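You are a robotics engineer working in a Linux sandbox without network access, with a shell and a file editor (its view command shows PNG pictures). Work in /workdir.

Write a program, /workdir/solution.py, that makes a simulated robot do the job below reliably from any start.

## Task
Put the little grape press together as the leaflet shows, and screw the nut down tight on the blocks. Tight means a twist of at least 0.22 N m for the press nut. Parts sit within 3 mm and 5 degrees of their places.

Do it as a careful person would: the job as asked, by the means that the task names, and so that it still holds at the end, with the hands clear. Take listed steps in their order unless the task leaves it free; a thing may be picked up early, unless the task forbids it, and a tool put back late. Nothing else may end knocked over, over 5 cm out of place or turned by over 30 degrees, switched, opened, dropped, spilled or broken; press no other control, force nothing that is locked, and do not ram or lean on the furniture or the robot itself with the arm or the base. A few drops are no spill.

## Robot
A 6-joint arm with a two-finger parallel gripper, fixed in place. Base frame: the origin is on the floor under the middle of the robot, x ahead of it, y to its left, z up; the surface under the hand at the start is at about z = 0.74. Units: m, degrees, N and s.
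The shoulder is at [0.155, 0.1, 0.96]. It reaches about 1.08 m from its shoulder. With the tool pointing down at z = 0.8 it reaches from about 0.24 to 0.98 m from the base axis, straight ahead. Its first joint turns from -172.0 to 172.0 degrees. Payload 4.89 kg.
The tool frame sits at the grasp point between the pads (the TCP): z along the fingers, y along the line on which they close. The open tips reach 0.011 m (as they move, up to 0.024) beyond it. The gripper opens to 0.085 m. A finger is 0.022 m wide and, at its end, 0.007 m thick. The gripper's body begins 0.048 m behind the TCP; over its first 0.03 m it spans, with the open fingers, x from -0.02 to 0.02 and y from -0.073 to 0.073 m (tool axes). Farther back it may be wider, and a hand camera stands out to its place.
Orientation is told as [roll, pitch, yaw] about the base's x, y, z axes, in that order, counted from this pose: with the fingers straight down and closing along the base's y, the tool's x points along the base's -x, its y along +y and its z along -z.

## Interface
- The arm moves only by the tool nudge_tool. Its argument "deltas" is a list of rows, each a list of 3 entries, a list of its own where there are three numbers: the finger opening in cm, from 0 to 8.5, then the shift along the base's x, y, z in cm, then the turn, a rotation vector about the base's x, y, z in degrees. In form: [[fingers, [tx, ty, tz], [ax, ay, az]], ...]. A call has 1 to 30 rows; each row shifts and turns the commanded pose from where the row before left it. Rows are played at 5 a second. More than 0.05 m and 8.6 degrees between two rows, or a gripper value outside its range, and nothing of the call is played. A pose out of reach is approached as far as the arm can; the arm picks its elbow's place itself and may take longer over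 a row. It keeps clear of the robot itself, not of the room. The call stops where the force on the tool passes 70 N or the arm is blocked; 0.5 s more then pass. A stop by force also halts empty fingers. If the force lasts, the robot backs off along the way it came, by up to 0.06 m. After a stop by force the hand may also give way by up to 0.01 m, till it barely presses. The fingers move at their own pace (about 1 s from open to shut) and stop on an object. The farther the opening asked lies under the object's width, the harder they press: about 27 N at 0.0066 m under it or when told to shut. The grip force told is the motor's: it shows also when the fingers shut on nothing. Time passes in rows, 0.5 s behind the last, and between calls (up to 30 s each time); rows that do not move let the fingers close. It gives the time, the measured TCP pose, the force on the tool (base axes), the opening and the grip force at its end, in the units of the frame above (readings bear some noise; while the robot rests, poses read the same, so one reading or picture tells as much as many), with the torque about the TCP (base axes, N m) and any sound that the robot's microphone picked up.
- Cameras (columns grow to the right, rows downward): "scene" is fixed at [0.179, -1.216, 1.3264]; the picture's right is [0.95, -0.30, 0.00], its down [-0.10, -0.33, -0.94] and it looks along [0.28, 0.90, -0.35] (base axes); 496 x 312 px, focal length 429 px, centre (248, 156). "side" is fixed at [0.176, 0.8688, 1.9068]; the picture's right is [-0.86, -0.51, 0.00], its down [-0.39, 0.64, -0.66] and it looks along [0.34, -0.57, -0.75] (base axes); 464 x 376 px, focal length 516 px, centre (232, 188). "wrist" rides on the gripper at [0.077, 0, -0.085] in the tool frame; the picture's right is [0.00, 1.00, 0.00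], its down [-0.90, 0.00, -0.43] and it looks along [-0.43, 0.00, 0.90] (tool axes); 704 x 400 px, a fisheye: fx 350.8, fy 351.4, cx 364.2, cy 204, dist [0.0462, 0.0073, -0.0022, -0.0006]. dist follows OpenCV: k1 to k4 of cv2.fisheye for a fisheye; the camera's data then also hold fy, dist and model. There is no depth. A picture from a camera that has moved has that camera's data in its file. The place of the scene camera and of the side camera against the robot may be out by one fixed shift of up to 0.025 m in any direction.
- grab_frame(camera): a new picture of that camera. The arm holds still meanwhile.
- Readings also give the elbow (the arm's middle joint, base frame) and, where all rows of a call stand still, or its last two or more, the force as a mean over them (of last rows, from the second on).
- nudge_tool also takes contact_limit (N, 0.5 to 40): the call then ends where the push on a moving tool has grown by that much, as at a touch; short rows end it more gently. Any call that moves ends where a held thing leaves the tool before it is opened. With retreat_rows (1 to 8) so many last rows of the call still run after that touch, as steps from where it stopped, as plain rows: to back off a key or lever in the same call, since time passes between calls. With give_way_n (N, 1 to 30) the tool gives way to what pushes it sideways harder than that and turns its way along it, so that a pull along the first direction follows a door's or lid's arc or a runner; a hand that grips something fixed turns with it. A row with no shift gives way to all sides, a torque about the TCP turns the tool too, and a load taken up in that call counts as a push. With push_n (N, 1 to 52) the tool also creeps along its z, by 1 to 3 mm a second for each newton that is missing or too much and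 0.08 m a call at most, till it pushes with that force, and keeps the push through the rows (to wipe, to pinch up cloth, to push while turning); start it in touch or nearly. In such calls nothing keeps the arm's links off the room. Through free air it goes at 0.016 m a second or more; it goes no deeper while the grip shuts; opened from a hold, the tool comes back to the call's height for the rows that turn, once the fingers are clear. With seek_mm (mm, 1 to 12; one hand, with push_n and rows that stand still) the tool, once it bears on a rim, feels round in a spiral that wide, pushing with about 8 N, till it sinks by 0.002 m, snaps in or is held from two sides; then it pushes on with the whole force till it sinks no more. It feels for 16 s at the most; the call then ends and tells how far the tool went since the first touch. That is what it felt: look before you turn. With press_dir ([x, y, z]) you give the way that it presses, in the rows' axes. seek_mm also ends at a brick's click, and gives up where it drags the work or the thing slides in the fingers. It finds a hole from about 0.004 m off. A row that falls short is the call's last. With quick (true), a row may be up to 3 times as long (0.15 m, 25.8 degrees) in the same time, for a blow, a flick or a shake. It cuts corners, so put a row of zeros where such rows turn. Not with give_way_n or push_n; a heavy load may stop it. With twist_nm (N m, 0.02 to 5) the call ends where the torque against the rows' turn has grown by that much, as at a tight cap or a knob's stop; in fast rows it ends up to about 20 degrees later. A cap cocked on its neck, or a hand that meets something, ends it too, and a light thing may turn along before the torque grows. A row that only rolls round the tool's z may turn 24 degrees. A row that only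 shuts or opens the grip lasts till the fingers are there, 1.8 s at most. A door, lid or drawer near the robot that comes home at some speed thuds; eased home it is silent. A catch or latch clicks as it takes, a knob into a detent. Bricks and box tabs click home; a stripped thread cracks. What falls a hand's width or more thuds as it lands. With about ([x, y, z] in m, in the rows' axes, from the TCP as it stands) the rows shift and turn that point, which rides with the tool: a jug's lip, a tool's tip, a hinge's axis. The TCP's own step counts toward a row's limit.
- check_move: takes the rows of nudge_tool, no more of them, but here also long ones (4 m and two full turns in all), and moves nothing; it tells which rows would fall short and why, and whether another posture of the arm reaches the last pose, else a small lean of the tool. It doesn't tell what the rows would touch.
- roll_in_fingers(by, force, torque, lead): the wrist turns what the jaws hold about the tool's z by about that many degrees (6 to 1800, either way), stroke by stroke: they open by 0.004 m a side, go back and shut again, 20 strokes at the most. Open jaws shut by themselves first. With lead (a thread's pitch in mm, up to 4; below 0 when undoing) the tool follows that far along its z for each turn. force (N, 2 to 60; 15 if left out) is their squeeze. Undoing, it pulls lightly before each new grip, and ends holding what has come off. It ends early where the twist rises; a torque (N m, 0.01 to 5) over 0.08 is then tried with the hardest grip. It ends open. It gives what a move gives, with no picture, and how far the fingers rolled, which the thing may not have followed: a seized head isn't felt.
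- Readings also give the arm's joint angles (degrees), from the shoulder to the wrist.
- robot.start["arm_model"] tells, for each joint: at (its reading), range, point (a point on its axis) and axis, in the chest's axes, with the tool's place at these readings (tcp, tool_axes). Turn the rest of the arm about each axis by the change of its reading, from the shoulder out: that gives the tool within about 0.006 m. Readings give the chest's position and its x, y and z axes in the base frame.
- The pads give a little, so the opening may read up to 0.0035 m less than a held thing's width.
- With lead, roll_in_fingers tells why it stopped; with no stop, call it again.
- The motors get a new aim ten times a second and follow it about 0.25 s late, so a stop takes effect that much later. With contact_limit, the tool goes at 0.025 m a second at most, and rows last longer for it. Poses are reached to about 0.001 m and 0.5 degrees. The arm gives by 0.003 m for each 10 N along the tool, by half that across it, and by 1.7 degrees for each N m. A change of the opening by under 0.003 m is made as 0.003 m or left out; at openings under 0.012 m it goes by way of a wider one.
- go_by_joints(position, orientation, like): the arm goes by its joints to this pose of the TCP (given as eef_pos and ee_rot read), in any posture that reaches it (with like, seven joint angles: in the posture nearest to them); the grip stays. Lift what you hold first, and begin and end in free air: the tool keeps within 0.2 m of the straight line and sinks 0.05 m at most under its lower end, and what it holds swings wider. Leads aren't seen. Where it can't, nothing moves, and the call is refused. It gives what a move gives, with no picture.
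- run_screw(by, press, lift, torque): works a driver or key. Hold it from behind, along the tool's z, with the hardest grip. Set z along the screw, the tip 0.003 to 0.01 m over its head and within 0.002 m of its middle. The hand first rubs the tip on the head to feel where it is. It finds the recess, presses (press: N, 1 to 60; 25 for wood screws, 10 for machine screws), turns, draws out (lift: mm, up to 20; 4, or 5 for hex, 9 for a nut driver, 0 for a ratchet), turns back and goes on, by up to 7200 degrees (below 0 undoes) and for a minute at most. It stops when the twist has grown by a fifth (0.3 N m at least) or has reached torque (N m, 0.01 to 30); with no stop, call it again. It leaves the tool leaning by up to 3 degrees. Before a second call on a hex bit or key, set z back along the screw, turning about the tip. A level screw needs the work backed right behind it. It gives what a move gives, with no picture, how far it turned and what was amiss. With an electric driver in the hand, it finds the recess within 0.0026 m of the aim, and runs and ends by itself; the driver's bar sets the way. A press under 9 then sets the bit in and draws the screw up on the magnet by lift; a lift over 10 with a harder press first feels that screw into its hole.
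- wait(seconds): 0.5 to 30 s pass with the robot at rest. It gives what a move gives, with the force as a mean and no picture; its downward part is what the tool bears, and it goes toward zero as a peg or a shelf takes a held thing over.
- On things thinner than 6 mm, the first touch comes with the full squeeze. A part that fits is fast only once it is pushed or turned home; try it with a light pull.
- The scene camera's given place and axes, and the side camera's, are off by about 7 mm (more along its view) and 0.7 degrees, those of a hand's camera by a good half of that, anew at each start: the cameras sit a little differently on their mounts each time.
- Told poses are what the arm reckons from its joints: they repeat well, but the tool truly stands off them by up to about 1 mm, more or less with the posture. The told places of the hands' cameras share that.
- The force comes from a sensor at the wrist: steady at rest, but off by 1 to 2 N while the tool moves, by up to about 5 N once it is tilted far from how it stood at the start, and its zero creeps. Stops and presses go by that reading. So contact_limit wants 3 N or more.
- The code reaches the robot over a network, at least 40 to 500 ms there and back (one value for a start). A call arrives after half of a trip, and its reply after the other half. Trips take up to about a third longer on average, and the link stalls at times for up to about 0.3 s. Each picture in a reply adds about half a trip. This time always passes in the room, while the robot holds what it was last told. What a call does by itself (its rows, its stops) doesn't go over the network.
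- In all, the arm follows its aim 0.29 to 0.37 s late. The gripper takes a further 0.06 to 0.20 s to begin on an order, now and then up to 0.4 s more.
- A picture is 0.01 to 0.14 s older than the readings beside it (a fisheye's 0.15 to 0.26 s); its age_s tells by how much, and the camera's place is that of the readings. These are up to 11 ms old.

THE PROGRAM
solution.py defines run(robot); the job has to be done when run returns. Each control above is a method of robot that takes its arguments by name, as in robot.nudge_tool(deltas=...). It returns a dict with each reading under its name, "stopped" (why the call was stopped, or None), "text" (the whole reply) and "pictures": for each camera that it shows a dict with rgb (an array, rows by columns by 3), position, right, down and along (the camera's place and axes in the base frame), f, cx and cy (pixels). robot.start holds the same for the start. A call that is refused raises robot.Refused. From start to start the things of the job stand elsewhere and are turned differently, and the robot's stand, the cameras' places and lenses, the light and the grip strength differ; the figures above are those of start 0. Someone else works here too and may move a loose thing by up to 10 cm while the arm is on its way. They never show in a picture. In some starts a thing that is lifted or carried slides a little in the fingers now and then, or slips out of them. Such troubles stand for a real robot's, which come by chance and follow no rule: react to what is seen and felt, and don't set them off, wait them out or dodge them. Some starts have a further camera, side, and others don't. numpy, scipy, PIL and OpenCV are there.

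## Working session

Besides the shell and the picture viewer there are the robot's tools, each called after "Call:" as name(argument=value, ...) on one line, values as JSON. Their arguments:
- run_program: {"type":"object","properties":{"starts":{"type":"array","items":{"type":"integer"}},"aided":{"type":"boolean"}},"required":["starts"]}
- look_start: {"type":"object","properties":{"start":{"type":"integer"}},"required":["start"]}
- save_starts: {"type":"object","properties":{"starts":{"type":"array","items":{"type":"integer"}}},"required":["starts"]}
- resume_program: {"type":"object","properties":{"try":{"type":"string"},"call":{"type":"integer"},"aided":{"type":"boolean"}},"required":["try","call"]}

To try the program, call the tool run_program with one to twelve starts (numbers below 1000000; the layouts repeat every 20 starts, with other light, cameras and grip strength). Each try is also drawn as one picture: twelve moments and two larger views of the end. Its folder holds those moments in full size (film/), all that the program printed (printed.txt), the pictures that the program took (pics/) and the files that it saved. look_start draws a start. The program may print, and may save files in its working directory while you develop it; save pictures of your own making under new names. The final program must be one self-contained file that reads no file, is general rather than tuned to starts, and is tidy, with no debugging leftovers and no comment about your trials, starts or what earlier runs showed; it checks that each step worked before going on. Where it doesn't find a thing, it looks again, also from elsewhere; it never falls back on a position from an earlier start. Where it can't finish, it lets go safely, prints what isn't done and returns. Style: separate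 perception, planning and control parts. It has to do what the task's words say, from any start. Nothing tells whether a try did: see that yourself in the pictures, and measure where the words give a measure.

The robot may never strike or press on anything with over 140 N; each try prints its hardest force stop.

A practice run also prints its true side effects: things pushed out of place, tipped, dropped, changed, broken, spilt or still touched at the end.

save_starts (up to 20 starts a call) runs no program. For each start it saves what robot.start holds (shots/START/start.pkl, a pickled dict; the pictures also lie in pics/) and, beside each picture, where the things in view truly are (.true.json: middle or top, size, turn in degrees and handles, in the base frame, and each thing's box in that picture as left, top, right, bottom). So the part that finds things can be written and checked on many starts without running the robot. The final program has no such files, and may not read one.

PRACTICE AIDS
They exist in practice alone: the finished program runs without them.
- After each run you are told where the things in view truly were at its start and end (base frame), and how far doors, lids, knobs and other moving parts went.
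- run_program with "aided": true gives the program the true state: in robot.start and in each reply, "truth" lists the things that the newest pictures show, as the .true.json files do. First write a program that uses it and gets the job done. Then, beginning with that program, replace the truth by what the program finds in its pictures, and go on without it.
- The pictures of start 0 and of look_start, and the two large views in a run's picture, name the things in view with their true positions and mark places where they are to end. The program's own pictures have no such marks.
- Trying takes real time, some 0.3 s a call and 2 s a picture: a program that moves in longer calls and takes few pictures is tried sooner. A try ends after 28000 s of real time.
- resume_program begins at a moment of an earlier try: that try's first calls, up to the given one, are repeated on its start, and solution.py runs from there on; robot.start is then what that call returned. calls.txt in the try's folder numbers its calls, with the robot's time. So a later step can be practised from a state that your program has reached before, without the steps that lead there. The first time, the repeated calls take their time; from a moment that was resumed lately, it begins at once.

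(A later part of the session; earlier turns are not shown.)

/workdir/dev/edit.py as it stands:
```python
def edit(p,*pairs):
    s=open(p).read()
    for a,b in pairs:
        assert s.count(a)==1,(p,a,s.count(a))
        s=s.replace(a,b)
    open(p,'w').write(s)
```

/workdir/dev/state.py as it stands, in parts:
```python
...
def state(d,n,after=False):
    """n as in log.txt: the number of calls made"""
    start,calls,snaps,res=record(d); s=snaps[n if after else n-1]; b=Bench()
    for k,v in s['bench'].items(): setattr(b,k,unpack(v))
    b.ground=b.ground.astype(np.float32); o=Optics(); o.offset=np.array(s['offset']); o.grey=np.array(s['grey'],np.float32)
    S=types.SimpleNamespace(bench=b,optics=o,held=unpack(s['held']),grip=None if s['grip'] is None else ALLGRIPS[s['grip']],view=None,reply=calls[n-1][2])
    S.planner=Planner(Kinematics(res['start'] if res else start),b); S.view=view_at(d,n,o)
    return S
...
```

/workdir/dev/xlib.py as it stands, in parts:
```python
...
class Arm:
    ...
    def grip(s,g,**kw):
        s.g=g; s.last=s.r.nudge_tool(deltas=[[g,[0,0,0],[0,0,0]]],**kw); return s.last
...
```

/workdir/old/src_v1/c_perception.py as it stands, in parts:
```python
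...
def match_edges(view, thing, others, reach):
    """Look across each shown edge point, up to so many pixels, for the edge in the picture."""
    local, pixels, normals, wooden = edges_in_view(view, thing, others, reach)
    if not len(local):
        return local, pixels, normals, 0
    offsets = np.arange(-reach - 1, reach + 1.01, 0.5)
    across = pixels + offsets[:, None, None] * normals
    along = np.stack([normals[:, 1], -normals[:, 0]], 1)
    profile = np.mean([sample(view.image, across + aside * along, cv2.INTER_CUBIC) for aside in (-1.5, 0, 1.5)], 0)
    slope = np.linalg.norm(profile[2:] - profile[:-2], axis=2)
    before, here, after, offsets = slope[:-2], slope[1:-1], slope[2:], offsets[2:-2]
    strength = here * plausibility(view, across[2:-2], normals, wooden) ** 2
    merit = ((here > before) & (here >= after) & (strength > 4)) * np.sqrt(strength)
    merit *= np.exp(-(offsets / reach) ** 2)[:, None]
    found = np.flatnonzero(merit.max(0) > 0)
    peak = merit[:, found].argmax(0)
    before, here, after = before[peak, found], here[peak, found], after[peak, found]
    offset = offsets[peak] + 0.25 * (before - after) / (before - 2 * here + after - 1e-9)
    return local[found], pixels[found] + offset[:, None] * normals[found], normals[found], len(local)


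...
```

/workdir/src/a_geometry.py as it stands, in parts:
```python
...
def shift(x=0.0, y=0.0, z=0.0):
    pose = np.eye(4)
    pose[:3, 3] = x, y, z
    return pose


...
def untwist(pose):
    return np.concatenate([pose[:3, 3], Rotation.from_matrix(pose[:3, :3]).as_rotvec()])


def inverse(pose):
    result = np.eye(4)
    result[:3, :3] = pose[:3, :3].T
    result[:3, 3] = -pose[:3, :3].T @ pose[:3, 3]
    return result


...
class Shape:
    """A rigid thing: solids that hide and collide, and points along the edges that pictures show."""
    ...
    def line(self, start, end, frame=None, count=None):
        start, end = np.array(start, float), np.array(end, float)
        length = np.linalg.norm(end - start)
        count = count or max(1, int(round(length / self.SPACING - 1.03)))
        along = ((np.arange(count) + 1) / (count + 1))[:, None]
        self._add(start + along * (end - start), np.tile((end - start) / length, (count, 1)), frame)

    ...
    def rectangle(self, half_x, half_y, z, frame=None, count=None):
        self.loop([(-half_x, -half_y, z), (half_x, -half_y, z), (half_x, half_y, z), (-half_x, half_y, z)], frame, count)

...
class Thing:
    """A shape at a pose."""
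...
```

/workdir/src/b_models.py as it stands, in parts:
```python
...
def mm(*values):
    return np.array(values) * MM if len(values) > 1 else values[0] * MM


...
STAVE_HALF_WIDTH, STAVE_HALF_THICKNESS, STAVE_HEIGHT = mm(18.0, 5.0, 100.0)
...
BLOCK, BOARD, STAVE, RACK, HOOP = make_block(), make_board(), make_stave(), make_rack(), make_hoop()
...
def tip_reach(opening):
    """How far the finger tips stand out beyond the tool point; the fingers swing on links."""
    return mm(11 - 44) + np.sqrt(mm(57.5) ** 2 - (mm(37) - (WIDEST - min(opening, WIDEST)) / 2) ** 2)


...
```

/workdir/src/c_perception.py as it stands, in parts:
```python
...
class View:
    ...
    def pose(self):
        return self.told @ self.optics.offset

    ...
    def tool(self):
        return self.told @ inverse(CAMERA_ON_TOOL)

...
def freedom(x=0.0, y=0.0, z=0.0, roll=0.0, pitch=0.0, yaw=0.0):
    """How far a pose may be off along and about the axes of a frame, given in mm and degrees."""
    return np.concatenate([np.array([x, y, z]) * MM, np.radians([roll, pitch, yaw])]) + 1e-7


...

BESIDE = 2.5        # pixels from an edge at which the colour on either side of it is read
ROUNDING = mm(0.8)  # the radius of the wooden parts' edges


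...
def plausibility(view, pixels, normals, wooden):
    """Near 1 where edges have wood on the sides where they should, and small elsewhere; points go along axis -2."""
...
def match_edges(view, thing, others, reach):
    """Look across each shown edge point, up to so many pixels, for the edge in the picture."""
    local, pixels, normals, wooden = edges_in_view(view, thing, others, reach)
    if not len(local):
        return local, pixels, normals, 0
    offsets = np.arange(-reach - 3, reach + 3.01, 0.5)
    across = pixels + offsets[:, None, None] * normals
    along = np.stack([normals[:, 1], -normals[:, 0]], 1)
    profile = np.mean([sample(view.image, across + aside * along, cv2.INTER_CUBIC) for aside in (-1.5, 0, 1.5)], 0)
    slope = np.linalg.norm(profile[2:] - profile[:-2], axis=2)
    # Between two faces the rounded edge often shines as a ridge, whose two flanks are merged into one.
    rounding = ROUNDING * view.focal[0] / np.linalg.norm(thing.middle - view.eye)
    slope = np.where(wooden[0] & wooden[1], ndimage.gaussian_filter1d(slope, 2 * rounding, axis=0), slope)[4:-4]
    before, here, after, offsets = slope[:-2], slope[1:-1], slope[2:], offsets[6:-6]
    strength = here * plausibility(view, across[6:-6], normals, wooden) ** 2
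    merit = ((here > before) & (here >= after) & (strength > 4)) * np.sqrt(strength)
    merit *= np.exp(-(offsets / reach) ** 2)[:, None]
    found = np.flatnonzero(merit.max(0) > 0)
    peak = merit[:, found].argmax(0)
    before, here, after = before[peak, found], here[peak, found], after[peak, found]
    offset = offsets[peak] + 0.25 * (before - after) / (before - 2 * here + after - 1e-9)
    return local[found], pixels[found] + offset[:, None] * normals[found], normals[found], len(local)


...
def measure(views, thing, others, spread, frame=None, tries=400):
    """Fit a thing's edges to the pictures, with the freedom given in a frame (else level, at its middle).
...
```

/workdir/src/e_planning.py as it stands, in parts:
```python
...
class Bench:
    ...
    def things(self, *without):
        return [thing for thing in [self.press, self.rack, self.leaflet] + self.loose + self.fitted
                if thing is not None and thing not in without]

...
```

View /workdir/tmp/v.png

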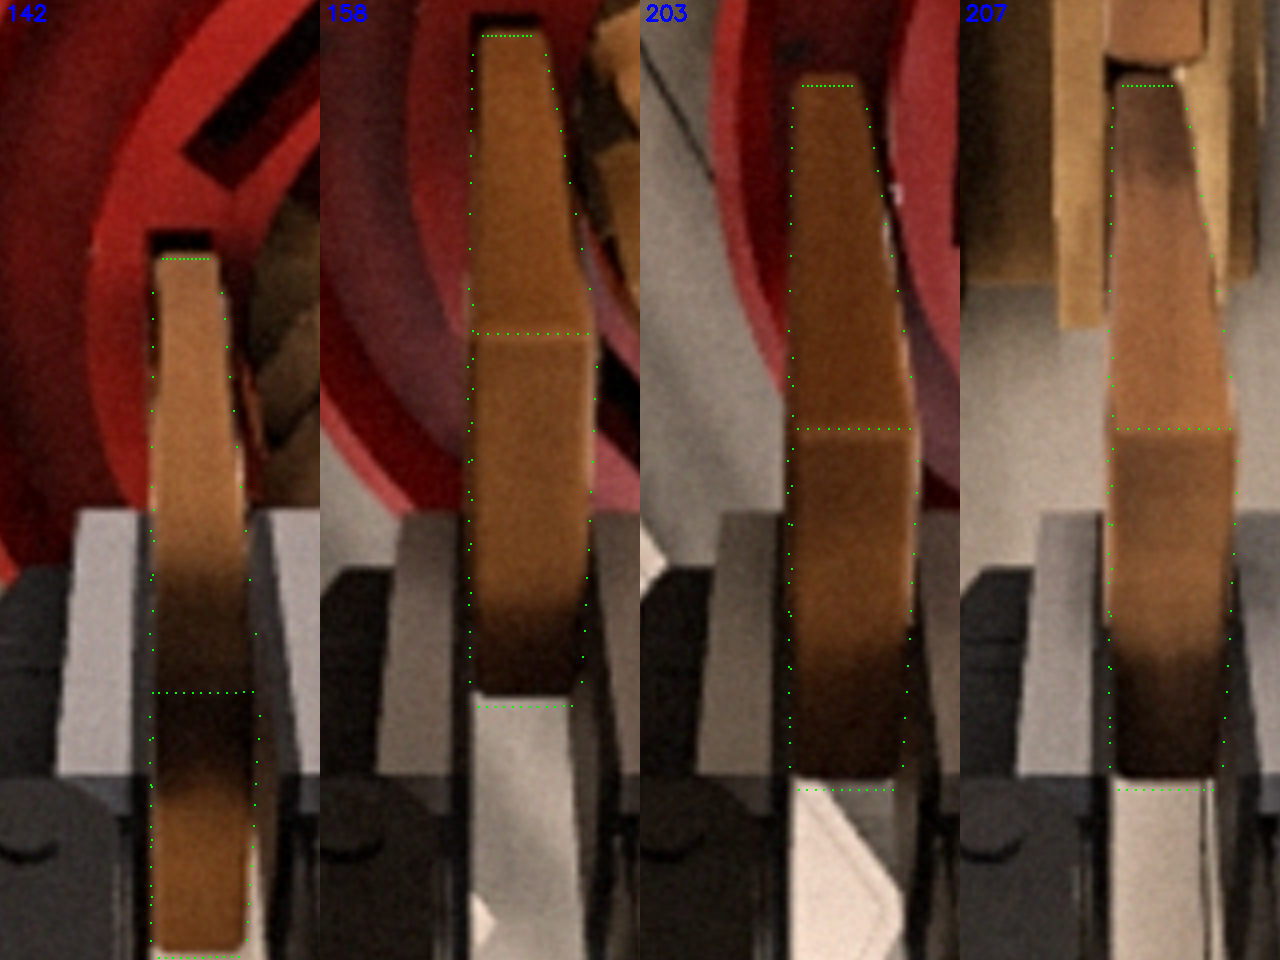

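```bash
cd /workdir && cat > tmp/e.py <<'E'
import sys; sys.path.insert(0,'dev')
from edit import edit
edit('src/c_perception.py',
('''    offsets = np.arange(-reach - 3, reach + 3.01, 0.5)
''','''    offsets = np.arange(-reach - 1, reach + 1.01, 0.5)
'''),
('''    # Between two faces the rounded edge often shines as a ridge, whose two flanks are merged into one.
    rounding = ROUNDING * view.focal[0] / np.linalg.norm(thing.middle - view.eye)
    slope = np.where(wooden[0] & wooden[1], ndimage.gaussian_filter1d(slope, 2 * rounding, axis=0), slope)[4:-4]
    before, here, after, offsets = slope[:-2], slope[1:-1], slope[2:], offsets[6:-6]
    strength = here * plausibility(view, across[6:-6], normals, wooden) ** 2
''','''    before, here, after, offsets = slope[:-2], slope[1:-1], slope[2:], offsets[2:-2]
    strength = here * plausibility(view, across[2:-2], normals, wooden) ** 2
'''),
('''BESIDE = 2.5        # pixels from an edge at which the colour on either side of it is read
ROUNDING = mm(0.8)  # the radius of the wooden parts' edges
''','''BESIDE = 2.5  # pixels from an edge at which the colour on either side of it is read
'''))
E
python3 tmp/e.py; cat > tmp/q.py <<'E'
exec(open('/workdir/dev/state.py').read())
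d='017_start3'
cases=[(n,state(d,n),state(d,ref).held) for n,ref in ((140,140),(142,140),(156,156),(158,156),(162,156),(171,156),(203,203),(207,203),(209,203))]
def remodel(ix,iy,iz,fx,side):
    s=Shape('x'); x,y=STAVE_HALF_WIDTH,STAVE_HALF_THICKNESS
    s.rectangle(x-mm(ix),y-mm(iy),STAVE_HEIGHT-mm(iz),count=12); s.rectangle(x-mm(fx),y-mm(1),0.,count=12)
    for c in itertools.product((mm(side)-x,x-mm(side)),(mm(iy)-y,y-mm(iy))): s.line((*c,mm(6)),(*c,STAVE_HEIGHT),count=10)
    STAVE.points,STAVE.tangents=s.points,s.tangents
for par in ((.2,.2,.2,1,.2),(.6,.2,.1,1,.5),(.9,.2,.05,1,.5),(.9,.1,.05,.6,.8),(1.1,.1,.05,.6,.8),(.9,.3,.05,.6,.5)):
    remodel(*par); out=[]
    for n,S,prior in cases:
        v=S.view; tips=v.tool@shift(0,0,tip_reach(S.grip.width)); part=Thing(STAVE,v.tool@prior.pose); O=S.bench.things(); play=freedom(0,.15,0,.1,0,.2)
        a=measure([v],part,O,freedom(1,0,1.2,pitch=.8)+play,tips); b=measure([v],part,O,freedom(2,0,4,pitch=4)+play,tips,2400)
        e=lambda f:[f[1],*(untwist(inverse(tips)@f[0].pose@inverse(part.pose)@tips)[[0,2,4]]*(1e3,1e3,57.3))]
        out.append(e(a)+e(b))
    out=np.array(out); print(par,'mean',out.mean(0).round(2),'sd',out.std(0).round(2)[[1,2,3,5,6,7]],'gain',(out[:,4]-out[:,0]).max().round(2))
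E
python3 tmp/q.py
```

```text
(0.2, 0.2, 0.2, 1, 0.2) mean [ 0.68 -0.01  0.55  0.45  0.76 -0.84  1.99  1.25] sd [0.33 0.32 0.3  0.63 1.11 0.51] gain 0.24
(0.6, 0.2, 0.1, 1, 0.5) mean [0.76 0.26 0.31 0.36 0.77 0.   0.73 0.74] sd [0.53 0.59 0.32 0.59 0.94 0.44] gain 0.03
(0.9, 0.2, 0.05, 1, 0.5) mean [ 0.75  0.27  0.03  0.27  0.76  0.4  -0.09  0.19] sd [0.28 0.45 0.31 0.59 0.76 0.41] gain 0.07
(0.9, 0.1, 0.05, 0.6, 0.8) mean [0.78 0.19 0.12 0.12 0.8  0.32 0.01 0.02] sd [0.29 0.42 0.31 0.59 0.74 0.42] gain 0.07
(1.1, 0.1, 0.05, 0.6, 0.8) mean [ 0.73  0.32 -0.1  -0.04  0.76  0.73 -0.59 -0.23] sd [0.21 0.16 0.33 0.68 0.64 0.45] gain 0.11
(0.9, 0.3, 0.05, 0.6, 0.5) mean [ 0.77  0.25  0.06  0.11  0.77  0.52 -0.15  0.21] sd [0.36 0.47 0.34 0.6  0.85 0.43] gain 0.03
```

```bash
cd /workdir && ls && ls src dev runs && wc -l src/* && cat dev/build.py
```

```text
dev
old
pics
runs
shots
solution.py
src
start0
tmp
dev:
build.py
edit.py
geo.py
lay.py
load.py
meas.py
mont.py
o_detect.py
o_hold.py
o_pads.py
o_plan.py
ortho.py
replay.py
resume.py
slips.py
state.py
t_gather.py
t_log.py
t_probe.py
xlib.py

runs:
002_start0
003_start3
004_start3
005_start3
006_start17
007_start0
007_start17
008_start17
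009_start1
009_start10
009_start12
009_start18
009_start4
009_start5
009_start6
010_start3
011_start3
012_start0
012_start1
012_start3
012_start6
013_start3
014_start3
015_start3
016_start3
017_start3

src:
a_geometry.py
b_models.py
c_perception.py
d_kinematics.py
e_planning.py
f_arm.py
g_task.py
   267 src/a_geometry.py
   227 src/b_models.py
   578 src/c_perception.py
   104 src/d_kinematics.py
   373 src/e_planning.py
   109 src/f_arm.py
   449 src/g_task.py
  2107 total
"""build.py [tail.py ...]: concatenate the sources, and optional development tails, into solution.py"""
import glob,sys
s=''.join(open(f).read() for f in sorted(glob.glob('/workdir/src/[a-z]_*.py')))
for f in sys.argv[1:]: s+='\n\n'+open(f).read()
open('/workdir/solution.py','w').write(s); compile(s,'solution.py','exec'); print(len(s.splitlines()),'lines')
```

```bash
cd /workdir && cat src/a_geometry.py src/b_models.py
```

```text
"""Assemble the little grape press as its leaflet shows and screw the nut down.

The file has five parts: geometry, models of the parts, perception, planning and control.
Lengths are in metres and angles in degrees unless a name says otherwise.
"""
import collections
import contextlib
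import functools
import itertools

import cv2
import numpy as np
from scipy import ndimage
from scipy.spatial.transform import Rotation

MM = 0.001


# ======================================================================================
# Geometry
# ======================================================================================

def shift(x=0.0, y=0.0, z=0.0):
    pose = np.eye(4)
    pose[:3, 3] = x, y, z
    return pose


def turn(axis, degrees):
    pose = np.eye(4)
    pose[:3, :3] = Rotation.from_euler(axis, degrees, degrees=True).as_matrix()
    return pose


def upright(x, y, z, yaw=0.0):
    return shift(x, y, z) @ turn("z", yaw)


def twist(vectors):
    """The pose for three shifts and a rotation vector in radians; or the poses for many of them."""
    vectors = np.asarray(vectors, float)
    poses = np.tile(np.eye(4), (*vectors.shape[:-1], 1, 1))
    poses[..., :3, :3], poses[..., :3, 3] = Rotation.from_rotvec(vectors[..., 3:]).as_matrix(), vectors[..., :3]
    return poses


def untwist(pose):
    return np.concatenate([pose[:3, 3], Rotation.from_matrix(pose[:3, :3]).as_rotvec()])


def inverse(pose):
    result = np.eye(4)
    result[:3, :3] = pose[:3, :3].T
    result[:3, 3] = -pose[:3, :3].T @ pose[:3, 3]
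    return result


def blend(first, second, fraction):
    return first @ twist(fraction * untwist(inverse(first) @ second))


def apply(pose, points):
    return np.asarray(points, float) @ pose[:3, :3].T + pose[:3, 3]


def apply_each(poses, points):
    """The points under each of many poses."""
    return points @ poses[:, :3, :3].transpose(0, 2, 1) + poses[:, None, :3, 3]


def about(point, pose):
    """The same turn, made about a point."""
    return shift(*point) @ pose @ shift(*-np.asarray(point))


def unit(vectors):
    return vectors / (np.linalg.norm(vectors, axis=-1, keepdims=True) + 1e-12)


def wrap(degrees, period=360.0):
    return (degrees + period / 2) % period - period / 2


def yaw_of(pose):
    return float(np.degrees(np.arctan2(pose[1, 0], pose[0, 0])))


def tilt_of(pose):
    return float(np.degrees(np.arccos(np.clip(pose[2, 2], -1, 1))))


def gap(first, second):
    """Distance and angle between two poses."""
    difference = untwist(inverse(first) @ second)
    return float(np.linalg.norm(difference[:3])), float(np.degrees(np.linalg.norm(difference[3:])))


class Solid:
    """A box in its own frame, which may be turned down to a cylinder and bored along its z."""

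    def __init__(self, low, high, colour, frame=None, outer=None, inner=None):
        self.low, self.high = np.array(low, float), np.array(high, float)
        self.colour, self.outer, self.inner = colour, outer, inner
        self.frame = np.eye(4) if frame is None else frame
        self.into = inverse(self.frame)

    @staticmethod
    def _within_radius(eye, rays, radius):
        a = rays[:, 0] ** 2 + rays[:, 1] ** 2 + 1e-15
        b = rays[:, :2] @ eye[:2]
        square = b * b - a * (eye[:2] @ eye[:2] - radius * radius)
        root = np.sqrt(np.maximum(square, 0))
        return np.where(square > 0, (-b - root) / a, np.inf), np.where(square > 0, (-b + root) / a, -np.inf)

    def hit(self, eye, rays, grow=0.0):
        """How far each ray from the eye goes till it enters the solid (inf if it misses)."""
        eye, rays = apply(self.into, eye), rays @ self.into[:3, :3].T
        slope = 1.0 / np.where(np.abs(rays) < 1e-12, 1e-12, rays)
        first, second = (self.low - grow - eye) * slope, (self.high + grow - eye) * slope
        enter, leave = np.minimum(first, second).max(1), np.maximum(first, second).min(1)
        if self.outer:
            near, far = self._within_radius(eye, rays, self.outer + grow)
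            enter, leave = np.maximum(enter, near), np.minimum(leave, far)
        if self.inner:
            near, far = self._within_radius(eye, rays, self.inner - grow)
            enter = np.where((enter > near) & (enter < far), far, enter)
        return np.where((enter < leave) & (enter > 0), enter, np.inf)

    def distance(self, points):
        """Signed distance of points from the solid (a lower bound near rounded corners)."""
        points = apply(self.into, points)
        beyond = np.maximum(self.low - points, points - self.high)
        if self.outer:
            radius = np.hypot(points[:, 0], points[:, 1])
            radial = np.maximum(radius - self.outer, (self.inner or -1.0) - radius)
            beyond = np.stack([np.maximum(radial, beyond[:, :2].max(1)), beyond[:, 2]], 1)
        return np.linalg.norm(np.maximum(beyond, 0), axis=1) + np.minimum(beyond.max(1), 0)

    def skin(self, spacing):
        """Points on and just under the surface, about that far apart."""
        axes = [np.linspace(low, high, int(np.ceil((high - low) / spacing)) + 1) for low, high in zip(self.low, self.high)]
        points = np.stack(np.meshgrid(*axes), -1).reshape(-1, 3)
        if self.outer:
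            radius = np.hypot(points[:, 0], points[:, 1]) + 1e-9
            wanted = np.clip(radius, self.inner or 0.0, self.outer)
            points[:, :2] *= (wanted / radius)[:, None]
            points = points[np.abs(wanted - radius) < spacing]
        points = apply(self.frame, points)
        return points[self.distance(points) > -0.5 * spacing]


class Shape:
    """A rigid thing: solids that hide and collide, and points along the edges that pictures show."""

    SPACING = 2.0 * MM

    def __init__(self, name):
        self.name = name
        self.solids, self.balls = [], []
        self.points, self.tangents = np.zeros((0, 3)), np.zeros((0, 3))

    def box(self, low, high, colour, frame=None):
        self.solids.append(Solid(low, high, colour, frame))

    def tube(self, outer, bottom, top, colour, inner=None, frame=None):
        self.solids.append(Solid((-outer, -outer, bottom), (outer, outer, top), colour, frame, outer, inner))

    def _add(self, points, tangents, frame):
        frame = np.eye(4) if frame is None else frame
        self.points = np.vstack([self.points, apply(frame, points)])
        self.tangents = np.vstack([self.tangents, tangents @ frame[:3, :3].T])

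    def line(self, start, end, frame=None, count=None):
        start, end = np.array(start, float), np.array(end, float)
        length = np.linalg.norm(end - start)
        count = count or max(1, int(round(length / self.SPACING - 1.03)))
        along = ((np.arange(count) + 1) / (count + 1))[:, None]
        self._add(start + along * (end - start), np.tile((end - start) / length, (count, 1)), frame)

    def loop(self, corners, frame=None, count=None):
        for start, end in zip(corners, list(corners[1:]) + [corners[0]]):
            self.line(start, end, frame, count)

    def rectangle(self, half_x, half_y, z, frame=None, count=None):
        self.loop([(-half_x, -half_y, z), (half_x, -half_y, z), (half_x, half_y, z), (-half_x, half_y, z)], frame, count)

    def arc(self, radius, z, count, start=0.0, end=360.0):
        angle = np.radians(start + (np.arange(count) + 0.5) / count * (end - start))
        cos, sin = np.cos(angle), np.sin(angle)
        self._add(np.stack([radius * cos, radius * sin, np.full(count, z)], 1),
                  np.stack([-sin, cos, np.zeros(count)], 1), None)

    def include(self, other, frame):
        for solid in other.solids:
            self.solids.append(Solid(solid.low, solid.high, solid.colour, frame @ solid.frame, solid.outer, solid.inner))
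        self._add(other.points, other.tangents, frame)

    def edges(self, eye):
        """Edge points and their directions, with the outlines of balls as seen from the eye."""
        points, tangents = [self.points], [self.tangents]
        angle = np.linspace(0, 2 * np.pi, 16, endpoint=False)[:, None]
        for centre, radius in self.balls:
            sight = unit(centre - eye)
            across = unit(np.cross(sight, (1.0, 0.013, 0.0)))
            spokes = np.cos(angle) * across + np.sin(angle) * np.cross(sight, across)
            points.append(centre + radius * spokes)
            tangents.append(np.cross(sight, spokes))
        return np.vstack(points), np.vstack(tangents)

    @functools.lru_cache(maxsize=None)
    def skin(self, spacing, colour=None):
        return np.vstack([solid.skin(spacing) for solid in self.solids if colour in (None, solid.colour)])

    def distance(self, points):
        return np.min([solid.distance(points) for solid in self.solids], axis=0)

    @functools.lru_cache(maxsize=None)
    def layer(self, low, high, count):
        """So many points, spread at random, whose signed distance from the shape lies between two bounds."""
        middle, radius = self.ball
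        points = middle + (radius + high) * np.random.default_rng(0).uniform(-1, 1, (60000, 3))
        distance = self.distance(points)
        return points[(low < distance) & (distance < high)][:count]

    def ball(self):
        """The middle and the radius of a ball round the whole shape."""
        corners = np.vstack([apply(solid.frame, list(itertools.product(*zip(solid.low, solid.high))))
                             for solid in self.solids])
        middle = (corners.min(0) + corners.max(0)) / 2
        return middle, float(np.linalg.norm(corners - middle, axis=1).max())

    @property
    def colour(self):
        return self.solids[0].colour


class Thing:
    """A shape at a pose."""

    def __init__(self, shape, pose):
        self.shape, self.pose = shape, np.array(pose)

    @property
    def middle(self):
        return apply(self.pose, self.shape.ball[0])

    def distance(self, points):
        return self.shape.distance(apply(inverse(self.pose), points))

    def skin(self, spacing):
        return apply(self.pose, self.shape.skin(spacing))


def cast(things, eye, rays, grow=0.0):
    """Follow rays into a set of things: the distance to the first hit and the colour met there."""
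    depth, colour = np.full(len(rays), np.inf), np.zeros(len(rays), int)
    for thing in things:
        aside = np.linalg.norm(np.cross(rays, thing.middle - eye), axis=1)
        near = np.flatnonzero(aside < thing.shape.ball[1] + 2 * abs(grow))
        into = inverse(thing.pose)
        local_eye, local_rays = apply(into, eye), rays[near] @ into[:3, :3].T
        for solid in thing.shape.solids if len(near) else ():
            reach = solid.hit(local_eye, local_rays, grow)
            nearer = reach < depth[near]
            depth[near[nearer]], colour[near[nearer]] = reach[nearer], solid.colour
    return depth, colour


# ======================================================================================
# Models of the parts and of the hand, each in a frame at the middle of its underside
# ======================================================================================

WOOD, RED, STEEL, BLACK, PAPER = 1, 2, 3, 4, 5


def mm(*values):
    return np.array(values) * MM if len(values) > 1 else values[0] * MM


NOTCH_INNER, NOTCH_OUTER, NOTCH_DEPTH = mm(17.5, 38.4, 3.0)
BAR_HALF_WIDTH, BAR_OFFSET = mm(9.0, 28.0)
BLOCK_HALF_LENGTH, BLOCK_HEIGHT, BOARD_HEIGHT = mm(43.0, 38.0, 36.0)
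STAVE_HALF_WIDTH, STAVE_HALF_THICKNESS, STAVE_HEIGHT = mm(18.0, 5.0, 100.0)
HOOP_INNER, HOOP_OUTER, HOOP_BAND, HOOP_HEIGHT = mm(61.7, 79.0, 15.5, 26.0)
NUT_HUB, NUT_HEIGHT = mm(15.5, 36.0)
PRESS_FLOOR, PRESS_RING, STACK_TOP, SPINDLE_TOP = mm(45.0, 65.0, 145.0, 173.0)
SLOTS = [turn("z", 40 * k) @ shift(0, mm(65)) for k in range(9)]
RACK_FLOOR = mm(8.0)
RACK_PLACES = [shift(mm(52) * i, mm(45) * j, RACK_FLOOR) for i in (-1, 0, 1) for j in (-1, 0, 1)]


def notched_top(half_length, height):
    """The outline of a bar's top with its two notches, from one end to the other."""
    low = height - NOTCH_DEPTH
    half = [(-half_length, height), (-NOTCH_OUTER, height), (-NOTCH_OUTER, low), (-NOTCH_INNER, low),
            (-NOTCH_INNER, height)]
    return half + [(-x, z) for x, z in half[::-1]]


def add_bar(shape, outline, y, half_length, height, underside):
    """Add a notched bar that lies along x."""
    near, far = y - BAR_HALF_WIDTH, y + BAR_HALF_WIDTH
    for side in (near, far):
        shape.loop([(x, side, z) for x, z in outline])
    for x, z in outline:
        shape.line((x, near, z), (x, far, z))
    shape.box((-half_length, near, underside), (half_length, far, height - NOTCH_DEPTH), WOOD)
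    for start, end in ((-half_length, -NOTCH_OUTER), (-NOTCH_INNER, NOTCH_INNER), (NOTCH_OUTER, half_length)):
        shape.box((start, near, 0), (end, far, height), WOOD)


def make_block():
    shape = Shape("block")
    top = notched_top(BLOCK_HALF_LENGTH, BLOCK_HEIGHT)
    outline = top + [(x, BLOCK_HEIGHT - z) for x, z in top[::-1]]
    add_bar(shape, outline, 0.0, BLOCK_HALF_LENGTH, BLOCK_HEIGHT, NOTCH_DEPTH)
    return shape


def make_board():
    shape = Shape("half board")
    radius, flat, plate, half_length = mm(54.4, 7.6, 11.4, 40.0)
    outline = [(-half_length, plate)] + notched_top(half_length, BOARD_HEIGHT) + [(half_length, plate)]
    add_bar(shape, outline, BAR_OFFSET, half_length, BOARD_HEIGHT, 0.0)
    shape.solids.append(Solid((-radius, flat, 0), (radius, radius, plate), WOOD, outer=radius))
    corner, angle = np.sqrt(radius ** 2 - flat ** 2), np.degrees(np.arcsin(flat / radius))
    for z in (0.0, plate):
        shape.arc(radius, z, 70, angle, 180 - angle)
        shape.line((-corner, flat, z), (corner, flat, z))
    for x in (-corner, corner):
        shape.line((x, flat, 0), (x, flat, plate))
    return shape


def make_stave():
    """Its foot is tapered to lead it into a slot. The short edges get as many points as the long ones."""
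    shape = Shape("stave")
    x, y, taper = STAVE_HALF_WIDTH, STAVE_HALF_THICKNESS, mm(6)
    shape.box((-x, -y, taper), (x, y, STAVE_HEIGHT), WOOD)
    shape.box((mm(1) - x, mm(1) - y, 0), (x - mm(1), y - mm(1), taper), WOOD)
    shape.rectangle(x - mm(0.2), y - mm(0.2), STAVE_HEIGHT - mm(0.2), count=12)
    shape.rectangle(x - mm(1), y - mm(1), 0.0, count=12)
    for corner in itertools.product((mm(0.2) - x, x - mm(0.2)), (mm(0.2) - y, y - mm(0.2))):
        shape.line((*corner, taper), (*corner, STAVE_HEIGHT), count=10)
    return shape


def make_rack():
    shape = Shape("rack")
    shape.box(mm(-88, -62, 0), mm(88, 62, 8), WOOD)
    for row, side in itertools.product((-45, 0, 45), (-10, 10)):
        shape.box(mm(-85, row + side - 4, 0), mm(85, row + side + 4, 26), WOOD)
        shape.rectangle(*mm(85, 4, 26), shift(0, mm(row + side)))
    return shape


def make_full_rack():
    shape = Shape("rack of staves")
    shape.include(RACK, np.eye(4))
    for place in RACK_PLACES:
        shape.include(STAVE, place)
    return shape


def make_hoop():
    shape = Shape("hoop")
    shape.tube(HOOP_OUTER, HOOP_BAND, HOOP_HEIGHT, WOOD, HOOP_INNER)
    shape.tube(HOOP_OUTER, 0.0, HOOP_BAND, BLACK, mm(75))
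    for radius, z in itertools.product((HOOP_INNER, HOOP_OUTER), (HOOP_BAND, HOOP_HEIGHT)):
        shape.arc(radius, z, 120)
    for radius in (mm(75), HOOP_OUTER):
        shape.arc(radius, 0.0, 120)
    return shape


def make_nut():
    shape = Shape("nut")
    flange, thickness, bore, reach, level, rod, ball = mm(36.0, 6.0, 6.2, 48.0, 27.0, 4.0, 7.5)
    shape.tube(flange, 0.0, thickness, RED)
    shape.tube(NUT_HUB, 0.0, NUT_HEIGHT, RED)
    shape.tube(rod, -reach, reach, RED, frame=shift(0, 0, level) @ turn("y", 90))
    for radius, z, count in ((flange, 0.0, 60), (flange, thickness, 60), (NUT_HUB, thickness, 30),
                             (NUT_HUB, NUT_HEIGHT, 40), (bore, NUT_HEIGHT, 20)):
        shape.arc(radius, z, count)
    for x in (-reach, reach):
        shape.balls.append((np.array([x, 0, level]), ball))
        shape.tube(0.75 * ball, level - 0.65 * ball, level + 0.65 * ball, RED, frame=shift(x))
    return shape


def make_press():
    shape = Shape("press")
    inner, outer, pan_inner, pan_outer, rim, base, rib, rib_top = mm(55.3, 80, 105, 109, 61, 30, 6.6, 53)
    shape.tube(pan_outer, base, PRESS_FLOOR, RED)
    shape.tube(pan_outer, base, rim, RED, pan_inner)
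    shape.tube(outer, base, PRESS_RING, RED, inner)
    shape.box((-inner, -rib, base), (inner, rib, rib_top), RED)
    shape.box(mm(-18, -135, 36), mm(18, -105, 58), RED)
    shape.tube(mm(6), PRESS_FLOOR, SPINDLE_TOP, STEEL)
    for slot in SLOTS:
        shape.rectangle(*mm(18.4, 5.35), PRESS_RING, slot)
    for radius, z, count in ((inner, PRESS_RING, 100), (outer, PRESS_RING, 100), (inner, PRESS_FLOOR, 40)):
        shape.arc(radius, z, count)
    for radius in (pan_inner, pan_outer):
        shape.arc(radius, rim, 120, -78, 258)
    for y in (-rib, rib):
        shape.line((mm(-53), y, rib_top), (mm(53), y, rib_top))
    return shape


def make_leaflet():
    """Its frame is at the middle of its lower edge, with y pointing to its back."""
    shape = Shape("leaflet")
    shape.box(mm(-218, 0, 0), mm(218, 12, 305), PAPER, turn("x", -27))
    return shape


BLOCK, BOARD, STAVE, RACK, HOOP = make_block(), make_board(), make_stave(), make_rack(), make_hoop()
FULL_RACK, NUT, PRESS, LEAFLET = make_full_rack(), make_nut(), make_press(), make_leaflet()

PARTS = [BOARD] * 2 + [BLOCK] * 4 + [STAVE] * 9 + [HOOP, NUT]

# Turns after which a part is the same.
SAME = {
    BOARD: [np.eye(4)],
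    BLOCK: [np.eye(4)] + [about(BLOCK.ball[0], turn(axis, 180)) for axis in "zxy"],
    STAVE: [np.eye(4), turn("z", 180)],
    HOOP: [turn("z", angle) for angle in range(0, 360, 30)],
    NUT: [np.eye(4), turn("z", 180)],
}


def resting(shape, orientation):
    """The pose in which a shape, so turned, touches the level z = 0 with its middle over the origin."""
    x, y, _ = apply(orientation, shape.ball[0])
    return shift(-x, -y, -apply(orientation, shape.skin(mm(3)))[:, 2].min()) @ orientation


# The ways in which a part is likeliest to lie after a fall.
LIES = {
    BOARD: [np.eye(4), turn("x", 180), turn("x", 115), turn("x", -125)],
    BLOCK: [np.eye(4), turn("x", 90), turn("y", 90)],
    STAVE: [np.eye(4), turn("x", 90), turn("y", 90)],
    HOOP: [np.eye(4), turn("x", 180)],
    NUT: [np.eye(4), turn("x", 124), turn("y", 60)],
}

# The ways in which a part is set down to be gripped anew. A block on its side comes upright by way of its end.
STANDS = {shape: [np.eye(4)] for shape in LIES} | {BLOCK: [np.eye(4), turn("y", 90)]}

WIDEST = mm(85.0)
CAMERA_ON_TOOL = shift(0.077, 0, -0.0838) @ turn("y", -25.537) @ turn("z", 90)


def tip_reach(opening):
    """How far the finger tips stand out beyond the tool point; the fingers swing on links."""
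    return mm(11 - 44) + np.sqrt(mm(57.5) ** 2 - (mm(37) - (WIDEST - min(opening, WIDEST)) / 2) ** 2)


@functools.lru_cache(maxsize=None)
def make_hand(millimetres):
    """The gripper and its camera in the tool frame, at an opening."""
    shape, half, tip = Shape("hand"), millimetres / 2, tip_reach(mm(millimetres)) / MM
    for fingers_side in (np.eye(4), turn("z", 180)):
        shape.box(mm(-11, half, tip - 37.5), mm(11, half + 7.5, tip), BLACK, fingers_side)
        shape.box(mm(-8, half + 1, tip - 16), mm(8, half + 11, tip - 5), BLACK, fingers_side)
        shape.box(mm(-8.5, half + 1, tip - 37.5), mm(8.5, half + 13, tip - 16), BLACK, fingers_side)
        shape.box(mm(-14, half + 1, tip - 55), mm(14, min(half + 33, 73), tip - 35), BLACK, fingers_side)
    shape.box(mm(-20, -half / 2 - 52, -78), mm(20, half / 2 + 52, -40), BLACK)
    shape.box(mm(-24, -45, -105), mm(24, 45, -78), BLACK)
    shape.tube(mm(40), mm(-190), mm(-100), BLACK)
    shape.tube(mm(60), mm(-300), mm(-170), BLACK)
    shape.box(mm(-57, -20, -132), mm(-25, 20, -86), BLACK)
    shape.box(mm(38, -16, -135), mm(100, 16, -86), BLACK)
    return shape


def make_pads(opening):
    """The edges of the wide open fingers that stand out in every picture: light plates and dark rubber."""
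    shape, half = Shape("pads"), opening / 2 / MM
    for side in (1, -1):
        rubber, plate, back = side * half, side * (half + 1.56), side * (half + 6.8)
        shape.line(mm(11, plate, -26.3), mm(11, plate, 10.5), count=16)
        shape.line(mm(11, back, -26.3), mm(11, back, -4), count=10)
        shape.line(mm(11, plate, -26.3), mm(11, back, -26.3), count=5)
        shape.line(mm(-10.6, rubber, -20), mm(-10.6, rubber, 10.95), count=12)
        shape.line(mm(-9, rubber, 10.95), mm(9, rubber, 10.95), count=10)
    shape.tube(mm(40), mm(-190), mm(-150), BLACK)
    return shape


def hand_at(tool, opening):
    return Thing(make_hand(int(round(opening / MM))), tool)
```

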